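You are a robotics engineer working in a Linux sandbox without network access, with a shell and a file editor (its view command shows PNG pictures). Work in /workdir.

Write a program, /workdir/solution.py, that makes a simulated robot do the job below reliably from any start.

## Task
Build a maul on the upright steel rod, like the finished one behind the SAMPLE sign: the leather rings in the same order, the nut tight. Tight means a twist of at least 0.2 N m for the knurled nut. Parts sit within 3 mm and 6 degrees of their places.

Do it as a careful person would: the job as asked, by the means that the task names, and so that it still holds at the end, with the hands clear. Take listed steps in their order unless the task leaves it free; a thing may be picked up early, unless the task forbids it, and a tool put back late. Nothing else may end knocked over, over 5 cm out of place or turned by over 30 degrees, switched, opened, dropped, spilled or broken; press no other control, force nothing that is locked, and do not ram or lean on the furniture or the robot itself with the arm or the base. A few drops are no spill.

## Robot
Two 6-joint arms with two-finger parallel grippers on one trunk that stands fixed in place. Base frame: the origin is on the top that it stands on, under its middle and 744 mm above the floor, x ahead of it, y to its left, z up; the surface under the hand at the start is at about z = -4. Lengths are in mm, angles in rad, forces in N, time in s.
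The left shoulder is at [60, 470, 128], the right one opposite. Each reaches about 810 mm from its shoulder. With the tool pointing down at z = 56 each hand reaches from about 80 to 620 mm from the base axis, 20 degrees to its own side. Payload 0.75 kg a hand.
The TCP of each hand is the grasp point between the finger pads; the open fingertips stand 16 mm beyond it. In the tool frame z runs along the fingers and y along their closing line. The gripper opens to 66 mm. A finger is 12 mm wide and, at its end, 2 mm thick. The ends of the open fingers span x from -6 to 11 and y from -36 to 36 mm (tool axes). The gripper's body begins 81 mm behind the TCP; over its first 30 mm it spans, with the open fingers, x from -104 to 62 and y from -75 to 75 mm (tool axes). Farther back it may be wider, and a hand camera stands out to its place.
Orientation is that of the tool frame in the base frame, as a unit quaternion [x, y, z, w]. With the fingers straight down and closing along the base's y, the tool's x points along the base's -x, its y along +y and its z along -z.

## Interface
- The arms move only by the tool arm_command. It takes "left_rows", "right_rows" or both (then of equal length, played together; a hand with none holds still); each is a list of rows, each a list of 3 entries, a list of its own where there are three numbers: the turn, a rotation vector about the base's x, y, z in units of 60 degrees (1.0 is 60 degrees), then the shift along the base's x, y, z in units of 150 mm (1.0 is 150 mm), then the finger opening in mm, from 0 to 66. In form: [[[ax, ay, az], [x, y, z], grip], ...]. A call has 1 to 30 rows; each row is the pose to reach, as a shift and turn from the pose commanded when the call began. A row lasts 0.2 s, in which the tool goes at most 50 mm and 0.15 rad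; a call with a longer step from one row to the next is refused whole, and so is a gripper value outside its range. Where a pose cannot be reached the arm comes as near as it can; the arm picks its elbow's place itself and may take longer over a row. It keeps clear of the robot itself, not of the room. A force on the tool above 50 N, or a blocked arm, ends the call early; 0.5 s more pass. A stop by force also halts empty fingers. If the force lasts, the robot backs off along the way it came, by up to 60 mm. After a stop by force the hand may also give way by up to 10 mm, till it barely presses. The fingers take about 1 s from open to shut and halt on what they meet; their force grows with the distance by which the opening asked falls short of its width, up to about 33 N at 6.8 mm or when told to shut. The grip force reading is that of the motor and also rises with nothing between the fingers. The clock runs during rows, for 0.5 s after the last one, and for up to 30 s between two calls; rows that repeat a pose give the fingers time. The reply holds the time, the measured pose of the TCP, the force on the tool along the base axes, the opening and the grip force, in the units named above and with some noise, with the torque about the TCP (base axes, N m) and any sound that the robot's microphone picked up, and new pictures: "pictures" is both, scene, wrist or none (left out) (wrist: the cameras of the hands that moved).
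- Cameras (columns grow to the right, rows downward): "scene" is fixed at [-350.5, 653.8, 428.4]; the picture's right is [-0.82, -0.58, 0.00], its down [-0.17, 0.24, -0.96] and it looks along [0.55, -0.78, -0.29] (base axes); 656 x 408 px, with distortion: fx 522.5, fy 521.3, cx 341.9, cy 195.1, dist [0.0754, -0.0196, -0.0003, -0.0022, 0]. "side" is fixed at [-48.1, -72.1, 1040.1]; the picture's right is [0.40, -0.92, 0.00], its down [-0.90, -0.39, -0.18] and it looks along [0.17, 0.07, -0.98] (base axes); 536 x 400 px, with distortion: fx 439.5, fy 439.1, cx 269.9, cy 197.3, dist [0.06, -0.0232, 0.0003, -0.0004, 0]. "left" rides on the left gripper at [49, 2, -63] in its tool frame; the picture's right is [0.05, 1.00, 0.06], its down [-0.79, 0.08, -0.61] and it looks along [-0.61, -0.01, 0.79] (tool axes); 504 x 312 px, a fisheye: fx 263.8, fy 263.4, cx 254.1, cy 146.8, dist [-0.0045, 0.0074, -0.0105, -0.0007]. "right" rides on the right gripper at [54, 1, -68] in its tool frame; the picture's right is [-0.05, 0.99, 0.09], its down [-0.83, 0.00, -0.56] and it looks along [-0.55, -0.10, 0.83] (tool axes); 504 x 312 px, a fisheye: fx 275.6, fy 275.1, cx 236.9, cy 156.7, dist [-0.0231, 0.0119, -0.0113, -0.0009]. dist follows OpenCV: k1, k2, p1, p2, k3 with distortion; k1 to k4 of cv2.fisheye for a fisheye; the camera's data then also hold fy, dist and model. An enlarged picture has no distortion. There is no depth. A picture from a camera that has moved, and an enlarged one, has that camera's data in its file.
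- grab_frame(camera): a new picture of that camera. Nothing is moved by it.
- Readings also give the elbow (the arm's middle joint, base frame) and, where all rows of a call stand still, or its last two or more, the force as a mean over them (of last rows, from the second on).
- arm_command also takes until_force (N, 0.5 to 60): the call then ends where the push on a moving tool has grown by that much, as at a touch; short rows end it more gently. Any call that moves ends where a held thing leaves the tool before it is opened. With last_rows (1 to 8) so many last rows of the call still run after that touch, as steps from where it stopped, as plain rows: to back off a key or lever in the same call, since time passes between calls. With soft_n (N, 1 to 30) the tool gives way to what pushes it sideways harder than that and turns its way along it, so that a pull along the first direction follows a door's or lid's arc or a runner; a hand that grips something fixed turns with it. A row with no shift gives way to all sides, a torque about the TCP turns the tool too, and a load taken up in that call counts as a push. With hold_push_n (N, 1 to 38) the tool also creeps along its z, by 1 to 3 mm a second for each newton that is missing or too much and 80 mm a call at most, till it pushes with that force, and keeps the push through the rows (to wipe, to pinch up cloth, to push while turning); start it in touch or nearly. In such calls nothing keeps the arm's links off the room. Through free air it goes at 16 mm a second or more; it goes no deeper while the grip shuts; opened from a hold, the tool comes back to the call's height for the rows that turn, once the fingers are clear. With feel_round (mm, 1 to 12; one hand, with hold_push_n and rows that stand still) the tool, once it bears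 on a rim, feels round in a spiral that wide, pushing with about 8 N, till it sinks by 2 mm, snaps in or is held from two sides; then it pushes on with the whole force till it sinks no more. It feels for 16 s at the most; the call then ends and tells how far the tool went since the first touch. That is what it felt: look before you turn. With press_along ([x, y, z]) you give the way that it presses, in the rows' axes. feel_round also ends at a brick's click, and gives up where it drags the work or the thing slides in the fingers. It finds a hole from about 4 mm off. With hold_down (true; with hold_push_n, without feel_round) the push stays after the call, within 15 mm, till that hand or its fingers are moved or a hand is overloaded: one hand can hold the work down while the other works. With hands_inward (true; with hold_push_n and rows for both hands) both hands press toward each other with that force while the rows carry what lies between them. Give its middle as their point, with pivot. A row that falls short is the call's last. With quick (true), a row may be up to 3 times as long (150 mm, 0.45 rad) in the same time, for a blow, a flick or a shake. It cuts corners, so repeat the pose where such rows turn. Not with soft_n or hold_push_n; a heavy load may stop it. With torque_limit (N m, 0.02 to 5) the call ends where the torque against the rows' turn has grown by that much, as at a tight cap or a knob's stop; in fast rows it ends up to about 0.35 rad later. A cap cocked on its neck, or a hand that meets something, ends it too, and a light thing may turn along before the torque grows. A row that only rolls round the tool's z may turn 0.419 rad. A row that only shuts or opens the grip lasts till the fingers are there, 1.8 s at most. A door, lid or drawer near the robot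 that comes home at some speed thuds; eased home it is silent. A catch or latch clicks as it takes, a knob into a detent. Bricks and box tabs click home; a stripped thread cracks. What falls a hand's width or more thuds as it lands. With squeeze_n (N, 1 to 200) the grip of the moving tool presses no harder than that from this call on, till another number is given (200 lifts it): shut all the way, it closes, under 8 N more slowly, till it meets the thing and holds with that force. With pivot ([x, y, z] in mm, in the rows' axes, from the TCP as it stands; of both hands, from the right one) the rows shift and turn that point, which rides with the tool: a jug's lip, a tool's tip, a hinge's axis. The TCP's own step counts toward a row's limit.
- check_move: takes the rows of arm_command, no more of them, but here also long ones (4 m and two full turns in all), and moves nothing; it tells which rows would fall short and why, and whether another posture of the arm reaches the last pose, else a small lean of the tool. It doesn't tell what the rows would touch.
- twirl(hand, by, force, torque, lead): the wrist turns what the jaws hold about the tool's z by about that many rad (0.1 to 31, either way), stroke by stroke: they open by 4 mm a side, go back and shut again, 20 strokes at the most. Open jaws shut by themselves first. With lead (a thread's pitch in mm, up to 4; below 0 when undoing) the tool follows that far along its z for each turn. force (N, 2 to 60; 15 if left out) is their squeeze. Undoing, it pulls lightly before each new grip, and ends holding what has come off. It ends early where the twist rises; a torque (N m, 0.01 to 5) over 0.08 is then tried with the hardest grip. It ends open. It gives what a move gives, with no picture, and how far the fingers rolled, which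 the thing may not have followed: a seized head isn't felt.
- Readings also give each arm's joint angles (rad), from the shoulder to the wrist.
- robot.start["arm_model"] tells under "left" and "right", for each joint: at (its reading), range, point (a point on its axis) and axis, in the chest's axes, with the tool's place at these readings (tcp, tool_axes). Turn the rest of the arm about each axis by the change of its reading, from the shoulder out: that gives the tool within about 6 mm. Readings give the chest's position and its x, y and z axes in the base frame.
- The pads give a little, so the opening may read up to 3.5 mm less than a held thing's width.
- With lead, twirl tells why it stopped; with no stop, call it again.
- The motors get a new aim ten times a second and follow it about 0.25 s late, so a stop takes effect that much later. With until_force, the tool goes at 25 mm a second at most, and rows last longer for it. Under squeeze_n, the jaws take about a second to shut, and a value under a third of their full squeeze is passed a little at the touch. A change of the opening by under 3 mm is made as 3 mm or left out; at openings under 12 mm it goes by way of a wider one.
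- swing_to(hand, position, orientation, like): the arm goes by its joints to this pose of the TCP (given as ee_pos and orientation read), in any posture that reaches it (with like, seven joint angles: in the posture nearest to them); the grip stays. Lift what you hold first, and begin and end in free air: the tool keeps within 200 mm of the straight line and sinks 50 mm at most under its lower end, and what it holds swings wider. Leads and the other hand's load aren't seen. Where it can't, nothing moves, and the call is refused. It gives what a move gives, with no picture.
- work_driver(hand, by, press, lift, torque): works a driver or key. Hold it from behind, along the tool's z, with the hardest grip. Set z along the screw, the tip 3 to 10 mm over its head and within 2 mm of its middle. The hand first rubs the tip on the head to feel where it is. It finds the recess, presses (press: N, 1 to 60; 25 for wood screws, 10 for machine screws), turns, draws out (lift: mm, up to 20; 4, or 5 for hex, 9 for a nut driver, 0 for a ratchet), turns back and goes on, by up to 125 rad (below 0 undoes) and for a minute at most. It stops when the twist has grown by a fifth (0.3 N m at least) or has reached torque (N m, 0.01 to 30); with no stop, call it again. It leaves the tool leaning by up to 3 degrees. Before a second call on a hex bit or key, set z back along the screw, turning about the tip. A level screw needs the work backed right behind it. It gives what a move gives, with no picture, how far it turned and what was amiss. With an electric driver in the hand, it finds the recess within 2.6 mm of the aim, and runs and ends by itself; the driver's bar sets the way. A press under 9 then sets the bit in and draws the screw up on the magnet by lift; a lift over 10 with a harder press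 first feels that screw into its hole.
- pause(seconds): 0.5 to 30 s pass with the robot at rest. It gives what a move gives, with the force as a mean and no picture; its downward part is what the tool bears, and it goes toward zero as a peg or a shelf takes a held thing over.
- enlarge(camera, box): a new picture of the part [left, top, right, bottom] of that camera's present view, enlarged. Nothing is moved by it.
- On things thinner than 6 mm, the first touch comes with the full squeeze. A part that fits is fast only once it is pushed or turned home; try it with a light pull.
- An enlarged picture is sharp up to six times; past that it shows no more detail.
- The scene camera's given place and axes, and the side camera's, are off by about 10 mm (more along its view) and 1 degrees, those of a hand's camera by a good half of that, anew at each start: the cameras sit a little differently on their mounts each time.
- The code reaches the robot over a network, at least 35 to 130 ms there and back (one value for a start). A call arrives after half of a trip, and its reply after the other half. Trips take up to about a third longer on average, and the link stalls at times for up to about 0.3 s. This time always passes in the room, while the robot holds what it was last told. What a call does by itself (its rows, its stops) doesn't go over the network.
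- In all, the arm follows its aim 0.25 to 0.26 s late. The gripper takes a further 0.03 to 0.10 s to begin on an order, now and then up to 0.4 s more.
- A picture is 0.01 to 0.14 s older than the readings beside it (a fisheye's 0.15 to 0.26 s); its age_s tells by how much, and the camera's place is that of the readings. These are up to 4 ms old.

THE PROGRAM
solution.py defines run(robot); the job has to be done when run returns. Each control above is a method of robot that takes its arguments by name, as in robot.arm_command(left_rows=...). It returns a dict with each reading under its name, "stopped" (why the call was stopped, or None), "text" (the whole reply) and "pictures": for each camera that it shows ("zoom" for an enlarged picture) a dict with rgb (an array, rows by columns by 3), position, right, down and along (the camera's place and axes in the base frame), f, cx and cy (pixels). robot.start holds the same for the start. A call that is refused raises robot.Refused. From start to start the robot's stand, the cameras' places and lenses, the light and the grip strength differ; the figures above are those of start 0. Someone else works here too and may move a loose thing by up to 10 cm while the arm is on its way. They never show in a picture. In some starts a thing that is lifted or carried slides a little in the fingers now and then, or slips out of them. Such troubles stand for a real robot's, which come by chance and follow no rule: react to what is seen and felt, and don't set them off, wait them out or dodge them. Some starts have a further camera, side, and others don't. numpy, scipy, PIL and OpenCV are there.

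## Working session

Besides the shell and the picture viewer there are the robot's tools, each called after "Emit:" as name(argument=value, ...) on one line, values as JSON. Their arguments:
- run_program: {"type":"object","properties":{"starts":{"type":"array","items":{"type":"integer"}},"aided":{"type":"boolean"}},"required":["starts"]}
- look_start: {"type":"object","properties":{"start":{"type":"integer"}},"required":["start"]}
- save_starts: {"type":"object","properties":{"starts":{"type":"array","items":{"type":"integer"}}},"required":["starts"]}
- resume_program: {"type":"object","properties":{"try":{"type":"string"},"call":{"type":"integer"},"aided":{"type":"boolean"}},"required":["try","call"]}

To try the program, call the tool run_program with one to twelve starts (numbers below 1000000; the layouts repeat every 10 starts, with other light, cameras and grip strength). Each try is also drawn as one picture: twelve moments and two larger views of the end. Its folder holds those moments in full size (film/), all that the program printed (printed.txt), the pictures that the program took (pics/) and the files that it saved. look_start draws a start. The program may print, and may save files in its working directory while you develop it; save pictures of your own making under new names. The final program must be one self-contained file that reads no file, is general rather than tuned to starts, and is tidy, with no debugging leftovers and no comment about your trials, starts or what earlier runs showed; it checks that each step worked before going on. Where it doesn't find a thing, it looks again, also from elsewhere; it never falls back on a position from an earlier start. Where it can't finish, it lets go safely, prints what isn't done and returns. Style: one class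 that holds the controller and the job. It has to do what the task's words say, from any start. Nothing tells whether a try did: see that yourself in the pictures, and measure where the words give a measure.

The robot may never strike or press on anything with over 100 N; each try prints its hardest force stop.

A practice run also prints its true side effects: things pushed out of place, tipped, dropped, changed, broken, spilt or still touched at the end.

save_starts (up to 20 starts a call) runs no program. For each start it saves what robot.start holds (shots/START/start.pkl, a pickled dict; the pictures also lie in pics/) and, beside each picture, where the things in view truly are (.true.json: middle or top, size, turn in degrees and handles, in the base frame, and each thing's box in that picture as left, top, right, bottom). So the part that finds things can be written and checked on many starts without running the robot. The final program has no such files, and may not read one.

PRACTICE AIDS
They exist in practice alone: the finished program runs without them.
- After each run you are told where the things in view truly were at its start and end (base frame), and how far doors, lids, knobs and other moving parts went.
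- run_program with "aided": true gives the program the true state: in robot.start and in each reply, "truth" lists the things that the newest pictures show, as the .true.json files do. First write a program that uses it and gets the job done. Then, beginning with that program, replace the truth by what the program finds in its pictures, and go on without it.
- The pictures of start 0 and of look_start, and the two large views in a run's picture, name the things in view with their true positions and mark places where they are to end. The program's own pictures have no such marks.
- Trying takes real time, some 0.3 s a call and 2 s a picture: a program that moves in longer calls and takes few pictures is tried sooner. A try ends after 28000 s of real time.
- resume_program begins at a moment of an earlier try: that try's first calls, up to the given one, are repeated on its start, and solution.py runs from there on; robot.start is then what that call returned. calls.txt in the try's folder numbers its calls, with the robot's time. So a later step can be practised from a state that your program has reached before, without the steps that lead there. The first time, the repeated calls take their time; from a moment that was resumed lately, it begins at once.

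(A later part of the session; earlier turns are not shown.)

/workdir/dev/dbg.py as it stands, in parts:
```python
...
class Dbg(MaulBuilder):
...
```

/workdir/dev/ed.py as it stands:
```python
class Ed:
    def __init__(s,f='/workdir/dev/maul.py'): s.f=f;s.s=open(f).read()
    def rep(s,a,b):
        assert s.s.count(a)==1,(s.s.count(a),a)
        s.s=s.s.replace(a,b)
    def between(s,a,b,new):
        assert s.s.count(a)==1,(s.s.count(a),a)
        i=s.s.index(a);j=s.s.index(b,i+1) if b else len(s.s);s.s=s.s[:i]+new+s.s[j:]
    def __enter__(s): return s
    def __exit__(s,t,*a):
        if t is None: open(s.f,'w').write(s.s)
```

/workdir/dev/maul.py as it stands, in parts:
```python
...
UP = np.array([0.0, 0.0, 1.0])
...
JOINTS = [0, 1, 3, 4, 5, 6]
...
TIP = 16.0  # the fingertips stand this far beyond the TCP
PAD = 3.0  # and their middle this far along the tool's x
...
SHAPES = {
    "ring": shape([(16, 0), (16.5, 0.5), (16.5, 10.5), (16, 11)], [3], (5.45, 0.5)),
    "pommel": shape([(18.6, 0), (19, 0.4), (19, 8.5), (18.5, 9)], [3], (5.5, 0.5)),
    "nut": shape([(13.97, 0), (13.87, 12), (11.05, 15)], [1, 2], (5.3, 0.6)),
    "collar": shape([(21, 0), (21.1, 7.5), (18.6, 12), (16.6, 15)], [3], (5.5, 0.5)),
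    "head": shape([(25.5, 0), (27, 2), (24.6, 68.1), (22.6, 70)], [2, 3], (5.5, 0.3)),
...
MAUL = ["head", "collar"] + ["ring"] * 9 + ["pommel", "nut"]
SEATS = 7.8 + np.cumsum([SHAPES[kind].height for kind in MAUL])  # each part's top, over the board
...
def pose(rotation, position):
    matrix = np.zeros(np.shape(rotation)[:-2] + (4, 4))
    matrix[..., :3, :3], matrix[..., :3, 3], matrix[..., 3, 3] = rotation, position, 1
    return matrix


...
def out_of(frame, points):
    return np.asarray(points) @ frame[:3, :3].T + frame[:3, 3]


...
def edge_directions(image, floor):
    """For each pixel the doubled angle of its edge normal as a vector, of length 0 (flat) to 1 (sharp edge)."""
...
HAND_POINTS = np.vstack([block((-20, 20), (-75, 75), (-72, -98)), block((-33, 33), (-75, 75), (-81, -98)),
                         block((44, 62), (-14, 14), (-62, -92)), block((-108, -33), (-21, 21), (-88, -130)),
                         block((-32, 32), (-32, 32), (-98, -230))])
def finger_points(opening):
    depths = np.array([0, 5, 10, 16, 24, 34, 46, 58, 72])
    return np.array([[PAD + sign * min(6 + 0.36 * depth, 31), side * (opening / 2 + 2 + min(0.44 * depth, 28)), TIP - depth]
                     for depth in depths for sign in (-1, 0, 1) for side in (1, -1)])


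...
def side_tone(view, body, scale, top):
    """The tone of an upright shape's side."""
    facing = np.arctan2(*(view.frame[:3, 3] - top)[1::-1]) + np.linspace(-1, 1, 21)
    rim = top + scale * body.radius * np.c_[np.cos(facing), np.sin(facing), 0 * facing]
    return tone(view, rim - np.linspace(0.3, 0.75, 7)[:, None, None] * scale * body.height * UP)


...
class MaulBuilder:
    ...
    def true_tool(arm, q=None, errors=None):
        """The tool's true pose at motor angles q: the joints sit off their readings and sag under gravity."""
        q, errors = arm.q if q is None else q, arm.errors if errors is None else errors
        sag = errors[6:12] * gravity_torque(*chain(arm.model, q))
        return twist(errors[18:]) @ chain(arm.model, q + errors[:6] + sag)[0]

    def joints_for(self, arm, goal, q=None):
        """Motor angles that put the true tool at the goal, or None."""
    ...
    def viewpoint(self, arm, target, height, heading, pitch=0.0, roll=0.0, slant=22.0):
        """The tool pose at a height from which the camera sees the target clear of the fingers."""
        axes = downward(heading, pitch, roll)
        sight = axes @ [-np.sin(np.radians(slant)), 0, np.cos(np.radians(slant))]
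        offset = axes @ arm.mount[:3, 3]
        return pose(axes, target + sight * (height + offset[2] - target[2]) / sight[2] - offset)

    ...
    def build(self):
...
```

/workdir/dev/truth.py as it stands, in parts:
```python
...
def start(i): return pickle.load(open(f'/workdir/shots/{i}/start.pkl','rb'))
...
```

```bash
cd /workdir/dev && python3 - <<'E'
from ed import Ed
with Ed() as e:
    e.rep('''OVERVIEWS = [(-85, 12, 0), (-20, 20, 0), (-160, 15, 0), (-100, 0, 20), (-60, 0, -20), (-80, -15, 0)]  # heading, pitch, roll
TIP_VIEWS = [(55, 0, 30), (45, -50, 15), (45, 50, 15), (28, 35, 30), (28, -35, 30), (28, 0, 30)]  # above, turn, lean
''','''# The hand's heading, pitch and roll for looking at the board; its height, turn and lean for looking at the rod's tip.
OVERVIEWS = [(-85, 12, 0), (-20, 20, 0), (-160, 15, 0), (-100, 0, 20), (-60, 0, -20), (-80, -15, 0)]
TIP_VIEWS = [(55, 0, 30), (45, -50, 15), (45, 50, 15), (28, 35, 30), (28, -35, 30), (28, 0, 30)]
''')
    e.rep('''    return np.stack(np.meshgrid(*(np.linspace(a, b, int(abs(b - a) / 14) + 2) for a, b in (x, y, z))), -1).reshape(-1, 3)
''','''    return np.array(list(product(*(np.linspace(a, b, int(abs(b - a) / 14) + 2) for a, b in (x, y, z)))))
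''')
    e.between('''def finger_points(opening):''','''# ------''','''def finger_points(opening):
    """Points on the outer faces of the fingers."""
    return np.array([[PAD + edge * min(6 + 0.36 * back, 31), side * (opening / 2 + 2 + min(0.44 * back, 28)), TIP - back]
                     for back in (0, 5, 10, 16, 24, 34, 46, 58, 72) for edge in (-1, 0, 1) for side in (1, -1)])


'''.replace("TIP - back]\n                     for","TIP - back]\n                     for").replace("np.array([[PAD + edge * min(6 + 0.36 * back, 31), side * (opening / 2 + 2 + min(0.44 * back, 28)), TIP - back]\n                     for back in (0, 5, 10, 16, 24, 34, 46, 58, 72) for edge in (-1, 0, 1) for side in (1, -1)])",
 "np.array([\n        [PAD + edge * min(6 + 0.36 * back, 31), side * (opening / 2 + 2 + min(0.44 * back, 28)), TIP - back]\n        for back in (0, 5, 10, 16, 24, 34, 46, 58, 72) for edge in (-1, 0, 1) for side in (1, -1)])"))
    e.rep('''        view.fields[level] = np.pad(cv2.GaussianBlur(edge_directions(small, 1.5), (0, 0), 0.7), ((1, 1), (1, 1), (0, 0)))
''','''        field = cv2.GaussianBlur(edge_directions(small, 1.5), (0, 0), 0.7)
        view.fields[level] = np.pad(field, ((1, 1), (1, 1), (0, 0)))
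''')
    e.rep('''        model = Record(at=''','''        tool_axes = Rotation.from_matrix(np.transpose(data["tool_axes"])).as_matrix()
        model = Record(at=''')
    e.rep('''                       points=out_of(chest, np.array(data["point"])[JOINTS]),
                       tool=chest @ pose(Rotation.from_matrix(np.transpose(data["tool_axes"])).as_matrix(), data["tcp"]))
''','''                       points=out_of(chest, np.array(data["point"])[JOINTS]), tool=chest @ pose(tool_axes, data["tcp"]))
''')
    e.rep('''            count = int(max(np.linalg.norm(way[3:]) / step, np.linalg.norm(way[:3]) / 0.12, np.abs(last - first).max() / 0.12)) + 1
''','''            swing = max(np.linalg.norm(way[:3]), np.abs(last - first).max())
            count = int(max(np.linalg.norm(way[3:]) / step, swing / 0.12)) + 1
''')
    e.rep('''                q = self.joints_for(arm, pose(self.true_tool(arm, blend)[:3, :3], start[:3, 3] + share * way[3:]), blend)
''','''                on_line = pose(self.true_tool(arm, blend)[:3, :3], start[:3, 3] + share * way[3:])
                q = self.joints_for(arm, on_line, blend)
''')
    e.rep('''        for lean in range(0, 41, 8):
            goal = self.viewpoint(arm, np.r_[middle, self.board], 295, heading * arm.side, pitch - lean, roll * arm.side, 26)
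''','''        target = np.r_[middle, self.board]
        for lean in range(0, 41, 8):
            goal = self.viewpoint(arm, target, 295, heading * arm.side, pitch - lean, roll * arm.side, 26)
''')
    e.rep('''                    readings.append([side_tone(view, SHAPES[kind], self.scale, top - self.scale * (SEATS[-1] - seat) * UP)
                                     for kind, seat in zip(MAUL, SEATS) if kind == "ring"])
''','''                    readings.append([side_tone(view, SHAPES[kind], self.scale, top - self.scale * depth * UP)
                                     for kind, depth in zip(MAUL, SEATS[-1] - SEATS) if kind == "ring"])
''')
    e.between('''        if done:
''','''def run(''','''        if done:
            print("The maul is built and its nut is tight.")
        else:
            print(f"Not done: {', '.join([*MAUL[self.built:], 'tightening the nut'])}.")


''')
E
awk 'length>120{print NR": "$0}' maul.py; python3 -m pyflakes maul.py 2>/dev/null; cp maul.py maul_v22.py.txt
cat > /workdir/solution.py <<'E'
import sys; sys.path.insert(0,'/workdir/dev')
from dbg import *
def run(robot): Dbg(robot).build()
E
cat stat.py.txt; python3 -c "import maul; print(maul.HAND_POINTS.shape, maul.finger_points(40).shape)"
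```

```text
import sys,re,glob,numpy as np
np.set_printoptions(precision=2,suppress=True,linewidth=180)
V=lambda s:np.array(s.split(),float)
for r in sys.argv[1:]:
    t=open(r+'/dbg.txt').read()
    S={}
    for w,k,ok,d,sup in re.findall(r'sight (\w+) (\w+) (\w+) d \[(.*?)\] sup (\S+)',t): S.setdefault(w,[]).append((*V(d),float(sup),ok=='NONE'))
    H=np.array([(np.linalg.norm(V(a)),np.linalg.norm(V(b))) for a,b in re.findall(r'change deg \[(.*?)\] mm \[(.*?)\]',t)])
    aims=len(re.findall('sight aim',t))
    print(r[5:],re.findall(r'board \S+ scale \S+',t),'real',re.findall(r'real (\d+)',t)[-1],'aims',aims,'tip dz',np.array(S['aim'])[:,2].mean().round(2),'lat max',np.abs(np.array(S['aim'])[:,:2]).max(),'holds',H[(H[:,0]>2)|(H[:,1]>1.5)].round(1).tolist())
    print('   minsup',{w:(float(np.array(v)[np.array(v)[:,4]==0,3].min()),int(np.array(v)[:,4].sum())) for w,v in S.items()},'maxF',max(map(int,re.findall(r'\|(-?\d+)\)',t))),'merit',min(map(float,re.findall(r'merit (\S+?)\'',t))))
    print('   gaps',*re.findall(r'nut gap (\S+)',t)[-4:],'T',*[np.sort(V(' '.join(re.findall(r'T(-?\d\.\d\d)',l))))[::-1][[0,len(l.split())//2-1]] for l in t.split('\n') if 'guide T' in l])
(979, 3) (54, 3)
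```

Emit:
run_program(starts=[201,203,206,210,212,214,215,217,218,219,221,223])

```text
start 201: the program ran to its end; ended at 747 s after 697 calls; force stops 0; side effects: none; picture: runs/032_start201/film.png
truly, at the start (base frame, mm): maul head middle [179.0, -224.0, 45.0], turned -32.0 degrees; brass collar middle [124.0, -179.0, 16.0], turned 166.0 degrees; black leather ring middle [179.0, 191.0, 14.0], turned 114.0 degrees; tan leather ring middle [183.0, 255.0, 14.0], turned -137.0 degrees; undyed leather ring middle [323.0, 231.0, 14.0], turned 64.0 degrees; undyed leather ring middle [299.0, 95.0, 14.0], turned 161.0 degrees; tan leather ring middle [255.0, 228.0, 14.0], turned -89.0 degrees; black leather ring middle [156.0, 131.0, 14.0], turned 118.0 degrees; tan leather ring middle [255.0, 154.0, 14.0], turned -61.0 degrees; tan leather ring middle [230.0, 93.0, 14.0], turned 69.0 degrees; black leather ring middle [305.0, 144.0, 14.0], turned 46.0 degrees; steel pommel middle [138.0, -98.0, 13.0], turned -163.0 degrees; knurled nut middle [181.0, -136.0, 16.0], turned 31.0 degrees; maul rod middle [160.0, 8.0, 123.0], turned -101.0 degrees; granite stamping slab middle [388.0, -532.0, 23.0], turned -94.0 degrees; finished maul middle [309.0, -86.0, 124.0], turned -101.0 degrees
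truly, at the end (base frame, mm): maul head middle [160.0, 7.0, 54.0], turned -21.0 degrees; brass collar middle [160.0, 8.0, 100.0], turned 151.0 degrees; black leather ring middle [159.0, 8.0, 113.0], turned 112.0 degrees; tan leather ring middle [160.0, 8.0, 125.0], turned -174.0 degrees; undyed leather ring middle [160.0, 8.0, 137.0], turned 10.0 degrees; undyed leather ring middle [160.0, 8.0, 149.0], turned 167.0 degrees; tan leather ring middle [160.0, 8.0, 161.0], turned -135.0 degrees; black leather ring middle [160.0, 8.0, 172.0], turned 96.0 degrees; tan leather ring middle [160.0, 7.0, 184.0], turned -98.0 degrees; tan leather ring middle [160.0, 7.0, 196.0], turned 41.0 degrees; black leather ring middle [160.0, 7.0, 208.0], turned 3.0 degrees; steel pommel middle [160.0, 7.0, 218.0], turned 149.0 degrees; knurled nut middle [160.0, 8.0, 231.0], turned -53.0 degrees; blue flannel middle [288.0, 432.0, 18.0], its own corners [[334.0, 416.0, -1.0], [271.0, 357.0, 7.0], [187.0, 400.0, 0.0], [316.0, 527.0, -1.0]], 23% lying open; finished maul middle [309.0, -86.0, 124.0], turned -101.0 degrees; granite stamping slab middle [388.0, -532.0, 23.0], turned -94.0 degrees
The maul is built and its nut is tight.

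start 203: the program ran to its end; ended at 794 s after 747 calls; force stops 0; side effects: none; picture: runs/032_start203/film.png
truly, at the start (base frame, mm): maul head middle [222.0, -178.0, 44.0], turned -96.0 degrees; brass collar middle [130.0, -121.0, 14.0], turned -27.0 degrees; black leather ring middle [269.0, 222.0, 12.0], turned 160.0 degrees; tan leather ring middle [342.0, 258.0, 12.0], turned -105.0 degrees; undyed leather ring middle [339.0, 202.0, 12.0], turned 125.0 degrees; undyed leather ring middle [218.0, 230.0, 12.0], turned -64.0 degrees; tan leather ring middle [332.0, 142.0, 12.0], turned -156.0 degrees; black leather ring middle [269.0, 308.0, 12.0], turned 108.0 degrees; tan leather ring middle [201.0, 302.0, 12.0], turned -112.0 degrees; tan leather ring middle [190.0, 166.0, 12.0], turned -57.0 degrees; black leather ring middle [270.0, 169.0, 12.0], turned 50.0 degrees; steel pommel middle [156.0, -53.0, 11.0], turned -151.0 degrees; knurled nut middle [230.0, -56.0, 14.0], turned -168.0 degrees; finished maul middle [343.0, -30.0, 123.0], turned -100.0 degrees; maul rod middle [193.0, 62.0, 121.0], turned -100.0 degrees; maul job board middle [267.0, 49.0, 13.0], turned -100.0 degrees
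truly, at the end (base frame, mm): maul head middle [192.0, 62.0, 52.0], turned -80.0 degrees; brass collar middle [193.0, 61.0, 98.0], turned -49.0 degrees; black leather ring middle [192.0, 62.0, 171.0], turned 152.0 degrees; tan leather ring middle [193.0, 62.0, 124.0], turned -128.0 degrees; undyed leather ring middle [192.0, 62.0, 147.0], turned 111.0 degrees; undyed leather ring middle [193.0, 62.0, 135.0], turned -108.0 degrees; tan leather ring middle [192.0, 62.0, 194.0], turned 163.0 degrees; black leather ring middle [192.0, 62.0, 112.0], turned 51.0 degrees; tan leather ring middle [192.0, 62.0, 159.0], turned -165.0 degrees; tan leather ring middle [192.0, 62.0, 183.0], turned -81.0 degrees; black leather ring middle [192.0, 62.0, 206.0], turned 15.0 degrees; steel pommel middle [192.0, 62.0, 217.0], turned -156.0 degrees; knurled nut middle [193.0, 62.0, 230.0], turned -55.0 degrees; blue flannel middle [318.0, 488.0, 17.0], its own corners [[364.0, 472.0, -3.0], [301.0, 412.0, 5.0], [216.0, 455.0, -1.0], [344.0, 583.0, -3.0]], 23% lying open; maul rod middle [193.0, 62.0, 121.0], turned -101.0 degrees; granite stamping slab middle [435.0, -481.0, 22.0], turned -96.0 degrees
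Setback: the right hand was stopped: stopped in row 7 (right hand): the held thing left the tool; the commanded pose is now the measured one.
The maul is built and its nut is tight.

start 206: the program ran to its end; ended at 843 s after 876 calls; force stops 0; side effects: none; picture: runs/032_start206/film.png
truly, at the start (base frame, mm): maul head middle [165.0, -283.0, 34.0], turned -171.0 degrees; brass collar middle [102.0, -245.0, 7.0], turned 158.0 degrees; black leather ring middle [236.0, 123.0, 5.0], turned 98.0 degrees; tan leather ring middle [160.0, 148.0, 5.0], turned 144.0 degrees; undyed leather ring middle [291.0, 141.0, 5.0], turned 23.0 degrees; undyed leather ring middle [271.0, 6.0, 5.0], turned 12.0 degrees; tan leather ring middle [222.0, 63.0, 5.0], turned 152.0 degrees; black leather ring middle [213.0, 11.0, 5.0], turned -135.0 degrees; tan leather ring middle [290.0, 52.0, 5.0], turned -95.0 degrees; tan leather ring middle [147.0, 100.0, 5.0], turned -61.0 degrees; black leather ring middle [149.0, 38.0, 5.0], turned 167.0 degrees; steel pommel middle [89.0, -168.0, 4.0], turned -87.0 degrees; knurled nut middle [168.0, -175.0, 7.0], turned -172.0 degrees; finished maul middle [274.0, -159.0, 106.0], turned -102.0 degrees; maul rod middle [140.0, -70.0, 105.0], turned -102.0 degrees; blue flannel middle [273.0, 353.0, 11.0], its own corners [[318.0, 335.0, -9.0], [253.0, 278.0, -1.0], [171.0, 323.0, -7.0], [303.0, 447.0, -9.0]], 23% lying open
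truly, at the end (base frame, mm): maul head middle [140.0, -69.0, 42.0], turned -160.0 degrees; brass collar middle [140.0, -69.0, 83.0], turned 134.0 degrees; black leather ring middle [140.0, -69.0, 96.0], turned 101.0 degrees; tan leather ring middle [140.0, -70.0, 107.0], turned 113.0 degrees; undyed leather ring middle [140.0, -69.0, 117.0], turned -25.0 degrees; undyed leather ring middle [140.0, -69.0, 128.0], turned 20.0 degrees; tan leather ring middle [140.0, -69.0, 139.0], turned 131.0 degrees; black leather ring middle [140.0, -70.0, 182.0], turned -158.0 degrees; tan leather ring middle [140.0, -69.0, 160.0], turned -125.0 degrees; tan leather ring middle [139.0, -70.0, 171.0], turned -93.0 degrees; black leather ring middle [141.0, -69.0, 150.0], turned 155.0 degrees; steel pommel middle [140.0, -69.0, 192.0], turned -80.0 degrees; knurled nut middle [140.0, -70.0, 203.0], turned 105.0 degrees; blue flannel middle [273.0, 353.0, 11.0], its own corners [[318.0, 335.0, -9.0], [253.0, 278.0, -1.0], [171.0, 323.0, -7.0], [303.0, 447.0, -9.0]], 23% lying open; finished maul middle [274.0, -159.0, 106.0], turned -102.0 degrees; maul rod middle [140.0, -70.0, 105.0], turned -105.0 degrees
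The maul is built and its nut is tight.

start 210: the program ran to its end; ended at 806 s after 773 calls; force stops 0; side effects: none; picture: runs/032_start210/film.png
truly, at the start (base frame, mm): maul head middle [141.0, -193.0, 42.0], turned 124.0 degrees; brass collar middle [56.0, -152.0, 13.0], turned -1.0 degrees; black leather ring middle [208.0, 119.0, 11.0], turned -89.0 degrees; tan leather ring middle [281.0, 106.0, 11.0], turned 172.0 degrees; undyed leather ring middle [307.0, 233.0, 11.0], turned -13.0 degrees; undyed leather ring middle [154.0, 214.0, 11.0], turned 173.0 degrees; tan leather ring middle [226.0, 258.0, 11.0], turned 93.0 degrees; black leather ring middle [140.0, 129.0, 11.0], turned -125.0 degrees; tan leather ring middle [174.0, 271.0, 11.0], turned 37.0 degrees; tan leather ring middle [230.0, 171.0, 11.0], turned 113.0 degrees; black leather ring middle [296.0, 172.0, 11.0], turned -70.0 degrees; steel pommel middle [82.0, -81.0, 10.0], turned -57.0 degrees; knurled nut middle [142.0, -120.0, 13.0], turned 61.0 degrees; granite stamping slab middle [331.0, -534.0, 21.0], turned -98.0 degrees; blue flannel middle [293.0, 441.0, 16.0], its own corners [[337.0, 421.0, -4.0], [270.0, 367.0, 4.0], [189.0, 416.0, -2.0], [327.0, 534.0, -4.0]], 23% lying open; maul rod middle [134.0, 27.0, 118.0], turned -105.0 degrees
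truly, at the end (base frame, mm): maul head middle [134.0, 26.0, 50.0], turned 113.0 degrees; brass collar middle [134.0, 26.0, 95.0], turned -45.0 degrees; black leather ring middle [135.0, 27.0, 167.0], turned -78.0 degrees; tan leather ring middle [134.0, 26.0, 190.0], turned 130.0 degrees; undyed leather ring middle [135.0, 27.0, 132.0], turned -69.0 degrees; undyed leather ring middle [134.0, 27.0, 144.0], turned 144.0 degrees; tan leather ring middle [134.0, 27.0, 155.0], turned 45.0 degrees; black leather ring middle [135.0, 26.0, 202.0], turned -102.0 degrees; tan leather ring middle [134.0, 27.0, 121.0], turned -1.0 degrees; tan leather ring middle [134.0, 26.0, 178.0], turned 72.0 degrees; black leather ring middle [134.0, 26.0, 109.0], turned -77.0 degrees; steel pommel middle [135.0, 26.0, 212.0], turned -98.0 degrees; knurled nut middle [134.0, 27.0, 225.0], turned -94.0 degrees; blue flannel middle [293.0, 441.0, 16.0], its own corners [[337.0, 421.0, -4.0], [270.0, 367.0, 4.0], [189.0, 416.0, -2.0], [327.0, 534.0, -4.0]], 23% lying open; granite stamping slab middle [331.0, -534.0, 21.0], turned -98.0 degrees; finished maul middle [274.0, -76.0, 120.0], turned -105.0 degrees
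Setback: the ring is no longer where it was.
The maul is built and its nut is tight.

start 212: the program ran to its end; ended at 757 s after 882 calls; force stops 0; side effects: none; picture: runs/032_start212/film.png
truly, at the start (base frame, mm): maul head middle [156.0, -271.0, 34.0], turned -123.0 degrees; brass collar middle [83.0, -237.0, 8.0], turned -144.0 degrees; black leather ring middle [156.0, 29.0, 6.0], turned 125.0 degrees; tan leather ring middle [207.0, 17.0, 6.0], turned 59.0 degrees; undyed leather ring middle [237.0, 134.0, 6.0], turned -137.0 degrees; undyed leather ring middle [274.0, 50.0, 6.0], turned 46.0 degrees; tan leather ring middle [291.0, 90.0, 6.0], turned 23.0 degrees; black leather ring middle [164.0, 81.0, 6.0], turned 48.0 degrees; tan leather ring middle [216.0, 87.0, 6.0], turned 59.0 degrees; tan leather ring middle [273.0, -9.0, 6.0], turned -79.0 degrees; black leather ring middle [170.0, 134.0, 6.0], turned -43.0 degrees; steel pommel middle [99.0, -187.0, 5.0], turned 142.0 degrees; knurled nut middle [168.0, -173.0, 8.0], turned 100.0 degrees; finished maul middle [275.0, -162.0, 103.0], turned -102.0 degrees; blue flannel middle [273.0, 347.0, 12.0], its own corners [[319.0, 330.0, -8.0], [254.0, 272.0, 1.0], [171.0, 317.0, -6.0], [303.0, 442.0, -8.0]], 23% lying open; maul rod middle [145.0, -77.0, 102.0], turned -102.0 degrees
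truly, at the end (base frame, mm): maul head middle [145.0, -77.0, 41.0], turned -117.0 degrees; brass collar middle [145.0, -76.0, 81.0], turned -172.0 degrees; black leather ring middle [144.0, -76.0, 177.0], turned 87.0 degrees; tan leather ring middle [144.0, -77.0, 166.0], turned -14.0 degrees; undyed leather ring middle [145.0, -77.0, 114.0], turned -152.0 degrees; undyed leather ring middle [144.0, -77.0, 125.0], turned 10.0 degrees; tan leather ring middle [145.0, -76.0, 104.0], turned 6.0 degrees; black leather ring middle [145.0, -76.0, 145.0], turned -5.0 degrees; tan leather ring middle [144.0, -76.0, 156.0], turned 13.0 degrees; tan leather ring middle [145.0, -76.0, 135.0], turned -109.0 degrees; black leather ring middle [144.0, -76.0, 94.0], turned -84.0 degrees; steel pommel middle [145.0, -76.0, 186.0], turned 101.0 degrees; knurled nut middle [145.0, -76.0, 197.0], turned -92.0 degrees; blue flannel middle [273.0, 347.0, 12.0], its own corners [[319.0, 330.0, -8.0], [254.0, 272.0, 1.0], [171.0, 317.0, -6.0], [303.0, 442.0, -8.0]], 23% lying open; finished maul middle [275.0, -162.0, 103.0], turned -102.0 degrees; maul rod middle [145.0, -77.0, 102.0], turned -105.0 degrees
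The maul is built and its nut is tight.

start 214: the program ran to its end; ended at 731 s after 817 calls; force stops 0; side effects: none; picture: runs/032_start214/film.png
truly, at the start (base frame, mm): maul head middle [134.0, -293.0, 40.0], turned -75.0 degrees; brass collar middle [88.0, -251.0, 12.0], turned -170.0 degrees; black leather ring middle [195.0, 15.0, 10.0], turned 42.0 degrees; tan leather ring middle [140.0, 46.0, 10.0], turned 79.0 degrees; undyed leather ring middle [222.0, 156.0, 10.0], turned -102.0 degrees; undyed leather ring middle [219.0, 66.0, 10.0], turned 91.0 degrees; tan leather ring middle [297.0, 124.0, 10.0], turned 136.0 degrees; black leather ring middle [287.0, 70.0, 10.0], turned 59.0 degrees; tan leather ring middle [158.0, 91.0, 10.0], turned 42.0 degrees; tan leather ring middle [161.0, 182.0, 10.0], turned -100.0 degrees; black leather ring middle [256.0, -13.0, 10.0], turned 75.0 degrees; steel pommel middle [71.0, -178.0, 9.0], turned 172.0 degrees; knurled nut middle [172.0, -194.0, 12.0], turned 17.0 degrees; finished maul middle [269.0, -169.0, 118.0], turned -103.0 degrees; maul rod middle [128.0, -71.0, 116.0], turned -103.0 degrees; maul job board middle [199.0, -88.0, 11.0], turned -103.0 degrees
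truly, at the end (base frame, mm): maul head middle [127.0, -71.0, 49.0], turned -67.0 degrees; brass collar middle [128.0, -72.0, 93.0], turned 156.0 degrees; black leather ring middle [128.0, -70.0, 164.0], turned 15.0 degrees; tan leather ring middle [128.0, -70.0, 187.0], turned 57.0 degrees; undyed leather ring middle [127.0, -71.0, 130.0], turned -141.0 degrees; undyed leather ring middle [128.0, -70.0, 141.0], turned 59.0 degrees; tan leather ring middle [128.0, -71.0, 153.0], turned 90.0 degrees; black leather ring middle [127.0, -71.0, 107.0], turned 46.0 degrees; tan leather ring middle [128.0, -70.0, 176.0], turned 43.0 degrees; tan leather ring middle [128.0, -71.0, 118.0], turned -132.0 degrees; black leather ring middle [127.0, -71.0, 199.0], turned 57.0 degrees; steel pommel middle [127.0, -70.0, 209.0], turned 130.0 degrees; knurled nut middle [128.0, -71.0, 222.0], turned -65.0 degrees; finished maul middle [269.0, -169.0, 118.0], turned -103.0 degrees; blue flannel middle [275.0, 348.0, 15.0], its own corners [[320.0, 329.0, -5.0], [253.0, 273.0, 3.0], [172.0, 320.0, -3.0], [307.0, 441.0, -5.0]], 23% lying open; maul rod middle [128.0, -71.0, 116.0], turned -106.0 degrees
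The maul is built and its nut is tight.

start 215: the program ran to its end; ended at 772 s after 722 calls; force stops 0; side effects: none; picture: runs/032_start215/film.png
truly, at the start (base frame, mm): maul head middle [207.0, -216.0, 41.0], turned 106.0 degrees; brass collar middle [115.0, -179.0, 13.0], turned -137.0 degrees; black leather ring middle [173.0, 254.0, 11.0], turned -138.0 degrees; tan leather ring middle [292.0, 89.0, 11.0], turned 30.0 degrees; undyed leather ring middle [237.0, 132.0, 11.0], turned 91.0 degrees; undyed leather ring middle [241.0, 226.0, 11.0], turned -112.0 degrees; tan leather ring middle [170.0, 156.0, 11.0], turned 27.0 degrees; black leather ring middle [161.0, 96.0, 11.0], turned -115.0 degrees; tan leather ring middle [303.0, 149.0, 11.0], turned 84.0 degrees; tan leather ring middle [220.0, 89.0, 11.0], turned 18.0 degrees; black leather ring middle [318.0, 202.0, 11.0], turned -148.0 degrees; steel pommel middle [109.0, -89.0, 10.0], turned 67.0 degrees; knurled nut middle [199.0, -103.0, 13.0], turned -42.0 degrees; finished maul middle [301.0, -89.0, 117.0], turned -101.0 degrees; maul rod middle [158.0, 2.0, 115.0], turned -101.0 degrees; maul job board middle [228.0, -12.0, 12.0], turned -101.0 degrees
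truly, at the end (base frame, mm): maul head middle [158.0, 1.0, 49.0], turned 118.0 degrees; brass collar middle [157.0, 2.0, 93.0], turned -175.0 degrees; black leather ring middle [158.0, 2.0, 106.0], turned -175.0 degrees; tan leather ring middle [157.0, 2.0, 151.0], turned 18.0 degrees; undyed leather ring middle [158.0, 2.0, 140.0], turned 84.0 degrees; undyed leather ring middle [157.0, 2.0, 129.0], turned -172.0 degrees; tan leather ring middle [157.0, 2.0, 118.0], turned 29.0 degrees; black leather ring middle [158.0, 2.0, 196.0], turned -142.0 degrees; tan leather ring middle [158.0, 2.0, 174.0], turned 36.0 degrees; tan leather ring middle [158.0, 2.0, 185.0], turned 44.0 degrees; black leather ring middle [157.0, 2.0, 163.0], turned -172.0 degrees; steel pommel middle [158.0, 1.0, 207.0], turned 24.0 degrees; knurled nut middle [158.0, 2.0, 219.0], turned -84.0 degrees; blue flannel middle [284.0, 427.0, 16.0], its own corners [[330.0, 410.0, -3.0], [266.0, 351.0, 5.0], [183.0, 395.0, -2.0], [312.0, 521.0, -3.0]], 23% lying open; finished maul middle [301.0, -89.0, 117.0], turned -101.0 degrees; granite stamping slab middle [402.0, -564.0, 21.0], turned -104.0 degrees
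The maul is built and its nut is tight.

start 217: the program ran to its end; ended at 755 s after 740 calls; force stops 0; side effects: none; picture: runs/032_start217/film.png
truly, at the start (base frame, mm): maul head middle [242.0, -164.0, 39.0], turned 62.0 degrees; brass collar middle [147.0, -128.0, 10.0], turned 119.0 degrees; black leather ring middle [269.0, 206.0, 8.0], turned 38.0 degrees; tan leather ring middle [209.0, 316.0, 8.0], turned 146.0 degrees; undyed leather ring middle [205.0, 170.0, 8.0], turned 100.0 degrees; undyed leather ring middle [268.0, 305.0, 8.0], turned 47.0 degrees; tan leather ring middle [363.0, 283.0, 8.0], turned 177.0 degrees; black leather ring middle [333.0, 133.0, 8.0], turned -10.0 degrees; tan leather ring middle [340.0, 225.0, 8.0], turned -7.0 degrees; tan leather ring middle [197.0, 253.0, 8.0], turned -140.0 degrees; black leather ring middle [258.0, 158.0, 8.0], turned 38.0 degrees; steel pommel middle [150.0, -38.0, 7.0], turned -170.0 degrees; knurled nut middle [219.0, -73.0, 10.0], turned 166.0 degrees; blue flannel middle [320.0, 492.0, 12.0], its own corners [[366.0, 476.0, -7.0], [303.0, 416.0, 1.0], [219.0, 459.0, -5.0], [347.0, 587.0, -7.0]], 23% lying open; granite stamping slab middle [456.0, -461.0, 17.0], turned -111.0 degrees; maul rod middle [195.0, 66.0, 116.0], turned -100.0 degrees
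truly, at the end (base frame, mm): maul head middle [195.0, 66.0, 48.0], turned 74.0 degrees; brass collar middle [194.0, 66.0, 93.0], turned 81.0 degrees; black leather ring middle [195.0, 66.0, 107.0], turned 60.0 degrees; tan leather ring middle [195.0, 66.0, 154.0], turned 159.0 degrees; undyed leather ring middle [195.0, 65.0, 142.0], turned 58.0 degrees; undyed leather ring middle [196.0, 65.0, 130.0], turned -21.0 degrees; tan leather ring middle [195.0, 66.0, 119.0], turned 160.0 degrees; black leather ring middle [195.0, 66.0, 166.0], turned -49.0 degrees; tan leather ring middle [195.0, 65.0, 177.0], turned -72.0 degrees; tan leather ring middle [195.0, 65.0, 189.0], turned 170.0 degrees; black leather ring middle [195.0, 66.0, 201.0], turned 46.0 degrees; steel pommel middle [195.0, 66.0, 211.0], turned 177.0 degrees; knurled nut middle [195.0, 66.0, 224.0], turned 99.0 degrees; blue flannel middle [320.0, 492.0, 12.0], its own corners [[366.0, 476.0, -7.0], [303.0, 416.0, 1.0], [219.0, 459.0, -5.0], [347.0, 587.0, -7.0]], 23% lying open; maul rod middle [195.0, 66.0, 116.0], turned -103.0 degrees; granite stamping slab middle [456.0, -461.0, 17.0], turned -111.0 degrees
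The maul is built and its nut is tight.

start 218: the program ran to its end; ended at 814 s after 863 calls; force stops 0; side effects: none; picture: runs/032_start218/film.png
truly, at the start (base frame, mm): maul head middle [147.0, -290.0, 33.0], turned 140.0 degrees; brass collar middle [91.0, -239.0, 7.0], turned 28.0 degrees; black leather ring middle [221.0, 61.0, 5.0], turned -8.0 degrees; tan leather ring middle [135.0, 25.0, 5.0], turned -13.0 degrees; undyed leather ring middle [266.0, 34.0, 5.0], turned -23.0 degrees; undyed leather ring middle [244.0, 98.0, 5.0], turned 113.0 degrees; tan leather ring middle [182.0, 125.0, 5.0], turned 139.0 degrees; black leather ring middle [294.0, 82.0, 5.0], turned 116.0 degrees; tan leather ring middle [205.0, 5.0, 5.0], turned 7.0 degrees; tan leather ring middle [263.0, -16.0, 5.0], turned -67.0 degrees; black leather ring middle [160.0, 73.0, 5.0], turned 162.0 degrees; steel pommel middle [88.0, -180.0, 4.0], turned -60.0 degrees; knurled nut middle [157.0, -196.0, 7.0], turned -65.0 degrees; finished maul middle [256.0, -172.0, 102.0], turned -105.0 degrees; blue flannel middle [281.0, 337.0, 11.0], its own corners [[325.0, 317.0, -8.0], [258.0, 263.0, 0.0], [177.0, 312.0, -7.0], [315.0, 429.0, -8.0]], 23% lying open; maul rod middle [130.0, -80.0, 101.0], turned -105.0 degrees
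truly, at the end (base frame, mm): maul head middle [130.0, -81.0, 40.0], turned 152.0 degrees; brass collar middle [131.0, -80.0, 80.0], turned -3.0 degrees; black leather ring middle [130.0, -80.0, 176.0], turned -52.0 degrees; tan leather ring middle [130.0, -80.0, 134.0], turned -8.0 degrees; undyed leather ring middle [131.0, -80.0, 124.0], turned -78.0 degrees; undyed leather ring middle [131.0, -80.0, 113.0], turned 102.0 degrees; tan leather ring middle [131.0, -80.0, 103.0], turned 90.0 degrees; black leather ring middle [130.0, -80.0, 145.0], turned 68.0 degrees; tan leather ring middle [130.0, -80.0, 155.0], turned 2.0 degrees; tan leather ring middle [131.0, -80.0, 165.0], turned -95.0 degrees; black leather ring middle [130.0, -80.0, 93.0], turned 165.0 degrees; steel pommel middle [131.0, -80.0, 185.0], turned -65.0 degrees; knurled nut middle [130.0, -80.0, 196.0], turned 147.0 degrees; finished maul middle [256.0, -172.0, 102.0], turned -105.0 degrees; blue flannel middle [281.0, 337.0, 11.0], its own corners [[325.0, 317.0, -8.0], [258.0, 263.0, 0.0], [177.0, 312.0, -7.0], [315.0, 429.0, -8.0]], 23% lying open; maul rod middle [130.0, -80.0, 101.0], turned -107.0 degrees
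Setback: the right hand was stopped: stopped in row 5 (right hand): the held thing left the tool; the commanded pose is now the measured one.
The maul is built and its nut is tight.

start 219: the program ran to its end; ended at 802 s after 883 calls; force stops 0; side effects: none; picture: runs/032_start219/film.png
truly, at the start (base frame, mm): maul head middle [163.0, -272.0, 35.0], turned 85.0 degrees; brass collar middle [93.0, -241.0, 10.0], turned 23.0 degrees; black leather ring middle [221.0, 50.0, 8.0], turned -17.0 degrees; tan leather ring middle [285.0, 111.0, 8.0], turned 114.0 degrees; undyed leather ring middle [144.0, 56.0, 8.0], turned -114.0 degrees; undyed leather ring middle [127.0, -8.0, 8.0], turned 106.0 degrees; tan leather ring middle [178.0, 123.0, 8.0], turned -167.0 degrees; black leather ring middle [262.0, -18.0, 8.0], turned -145.0 degrees; tan leather ring middle [276.0, 48.0, 8.0], turned 152.0 degrees; tan leather ring middle [207.0, -1.0, 8.0], turned 5.0 degrees; black leather ring middle [228.0, 105.0, 8.0], turned -71.0 degrees; steel pommel middle [82.0, -168.0, 7.0], turned -139.0 degrees; knurled nut middle [154.0, -204.0, 10.0], turned -36.0 degrees; finished maul middle [259.0, -164.0, 104.0], turned -104.0 degrees; glue bottle middle [353.0, -375.0, 82.0], turned 158.0 degrees; maul rod middle [134.0, -76.0, 103.0], turned -104.0 degrees
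truly, at the end (base frame, mm): maul head middle [133.0, -76.0, 43.0], turned 95.0 degrees; brass collar middle [134.0, -76.0, 82.0], turned -8.0 degrees; black leather ring middle [133.0, -76.0, 146.0], turned -41.0 degrees; tan leather ring middle [134.0, -76.0, 105.0], turned 79.0 degrees; undyed leather ring middle [133.0, -76.0, 125.0], turned -124.0 degrees; undyed leather ring middle [133.0, -76.0, 115.0], turned 142.0 degrees; tan leather ring middle [133.0, -76.0, 136.0], turned 157.0 degrees; black leather ring middle [134.0, -76.0, 177.0], turned -175.0 degrees; tan leather ring middle [134.0, -76.0, 156.0], turned 119.0 degrees; tan leather ring middle [133.0, -76.0, 166.0], turned -17.0 degrees; black leather ring middle [134.0, -77.0, 95.0], turned -127.0 degrees; steel pommel middle [134.0, -76.0, 186.0], turned 166.0 degrees; knurled nut middle [134.0, -76.0, 197.0], turned 57.0 degrees; glue bottle middle [353.0, -375.0, 82.0], turned 158.0 degrees; blue flannel middle [275.0, 344.0, 14.0], its own corners [[320.0, 325.0, -5.0], [253.0, 269.0, 3.0], [172.0, 317.0, -3.0], [308.0, 437.0, -5.0]], 23% lying open; finished maul middle [259.0, -164.0, 104.0], turned -104.0 degrees
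Setback: the left hand was stopped: stopped in row 10 (left hand): the held thing left the tool; the commanded pose is now the measured one.
The maul is built and its nut is tight.

start 221: the program ran to its end; ended at 768 s after 706 calls; force stops 0; side effects: none; picture: runs/032_start221/film.png
truly, at the start (base frame, mm): maul head middle [179.0, -224.0, 45.0], turned -32.0 degrees; brass collar middle [124.0, -179.0, 16.0], turned 166.0 degrees; black leather ring middle [179.0, 191.0, 14.0], turned 114.0 degrees; tan leather ring middle [183.0, 255.0, 14.0], turned -137.0 degrees; undyed leather ring middle [323.0, 232.0, 14.0], turned 64.0 degrees; undyed leather ring middle [299.0, 95.0, 14.0], turned 161.0 degrees; tan leather ring middle [255.0, 228.0, 14.0], turned -89.0 degrees; black leather ring middle [156.0, 131.0, 14.0], turned 118.0 degrees; tan leather ring middle [255.0, 154.0, 14.0], turned -61.0 degrees; tan leather ring middle [230.0, 93.0, 14.0], turned 69.0 degrees; black leather ring middle [305.0, 144.0, 14.0], turned 46.0 degrees; steel pommel middle [138.0, -98.0, 13.0], turned -163.0 degrees; knurled nut middle [181.0, -136.0, 16.0], turned 31.0 degrees; finished maul middle [309.0, -86.0, 124.0], turned -101.0 degrees; maul rod middle [160.0, 8.0, 123.0], turned -101.0 degrees; maul job board middle [234.0, -6.0, 15.0], turned -101.0 degrees
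truly, at the end (base frame, mm): maul head middle [160.0, 7.0, 54.0], turned -20.0 degrees; brass collar middle [161.0, 7.0, 100.0], turned 150.0 degrees; black leather ring middle [160.0, 8.0, 113.0], turned 112.0 degrees; tan leather ring middle [160.0, 7.0, 125.0], turned -172.0 degrees; undyed leather ring middle [160.0, 7.0, 137.0], turned 11.0 degrees; undyed leather ring middle [160.0, 7.0, 149.0], turned 168.0 degrees; tan leather ring middle [161.0, 8.0, 161.0], turned -133.0 degrees; black leather ring middle [160.0, 7.0, 172.0], turned 97.0 degrees; tan leather ring middle [159.0, 7.0, 184.0], turned -97.0 degrees; tan leather ring middle [160.0, 7.0, 196.0], turned 40.0 degrees; black leather ring middle [160.0, 7.0, 208.0], turned 2.0 degrees; steel pommel middle [160.0, 7.0, 218.0], turned 150.0 degrees; knurled nut middle [160.0, 7.0, 231.0], turned -41.0 degrees; blue flannel middle [288.0, 432.0, 18.0], its own corners [[334.0, 416.0, -1.0], [271.0, 357.0, 7.0], [187.0, 400.0, 0.0], [316.0, 527.0, -1.0]], 23% lying open; finished maul middle [309.0, -86.0, 124.0], turned -101.0 degrees; granite stamping slab middle [388.0, -532.0, 23.0], turned -94.0 degrees
The maul is built and its nut is tight.

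start 223: the program ran to its end; ended at 799 s after 729 calls; force stops 0; side effects: none; picture: runs/032_start223/film.png
truly, at the start (base frame, mm): maul head middle [222.0, -178.0, 44.0], turned -96.0 degrees; brass collar middle [130.0, -121.0, 14.0], turned -27.0 degrees; black leather ring middle [269.0, 222.0, 12.0], turned 160.0 degrees; tan leather ring middle [342.0, 258.0, 12.0], turned -105.0 degrees; undyed leather ring middle [339.0, 202.0, 12.0], turned 125.0 degrees; undyed leather ring middle [218.0, 230.0, 12.0], turned -64.0 degrees; tan leather ring middle [332.0, 142.0, 12.0], turned -156.0 degrees; black leather ring middle [269.0, 308.0, 12.0], turned 108.0 degrees; tan leather ring middle [202.0, 302.0, 12.0], turned -112.0 degrees; tan leather ring middle [190.0, 166.0, 12.0], turned -57.0 degrees; black leather ring middle [270.0, 169.0, 12.0], turned 50.0 degrees; steel pommel middle [156.0, -53.0, 11.0], turned -151.0 degrees; knurled nut middle [230.0, -56.0, 14.0], turned -168.0 degrees; maul rod middle [193.0, 62.0, 121.0], turned -100.0 degrees; finished maul middle [343.0, -30.0, 123.0], turned -100.0 degrees; granite stamping slab middle [435.0, -481.0, 22.0], turned -96.0 degrees
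truly, at the end (base frame, mm): maul head middle [194.0, 62.0, 52.0], turned -83.0 degrees; brass collar middle [193.0, 61.0, 98.0], turned -52.0 degrees; black leather ring middle [193.0, 61.0, 171.0], turned 149.0 degrees; tan leather ring middle [193.0, 61.0, 124.0], turned -131.0 degrees; undyed leather ring middle [193.0, 62.0, 147.0], turned 108.0 degrees; undyed leather ring middle [193.0, 61.0, 135.0], turned -99.0 degrees; tan leather ring middle [192.0, 62.0, 194.0], turned 160.0 degrees; black leather ring middle [194.0, 62.0, 112.0], turned 53.0 degrees; tan leather ring middle [192.0, 62.0, 159.0], turned -168.0 degrees; tan leather ring middle [193.0, 62.0, 183.0], turned -84.0 degrees; black leather ring middle [193.0, 61.0, 206.0], turned 11.0 degrees; steel pommel middle [193.0, 62.0, 217.0], turned -160.0 degrees; knurled nut middle [193.0, 62.0, 230.0], turned -59.0 degrees; blue flannel middle [318.0, 488.0, 17.0], its own corners [[364.0, 472.0, -3.0], [301.0, 412.0, 5.0], [216.0, 455.0, -1.0], [344.0, 583.0, -3.0]], 23% lying open; maul rod middle [193.0, 62.0, 121.0], turned -103.0 degrees; granite stamping slab middle [435.0, -481.0, 22.0], turned -96.0 degrees
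The maul is built and its nut is tight.
```

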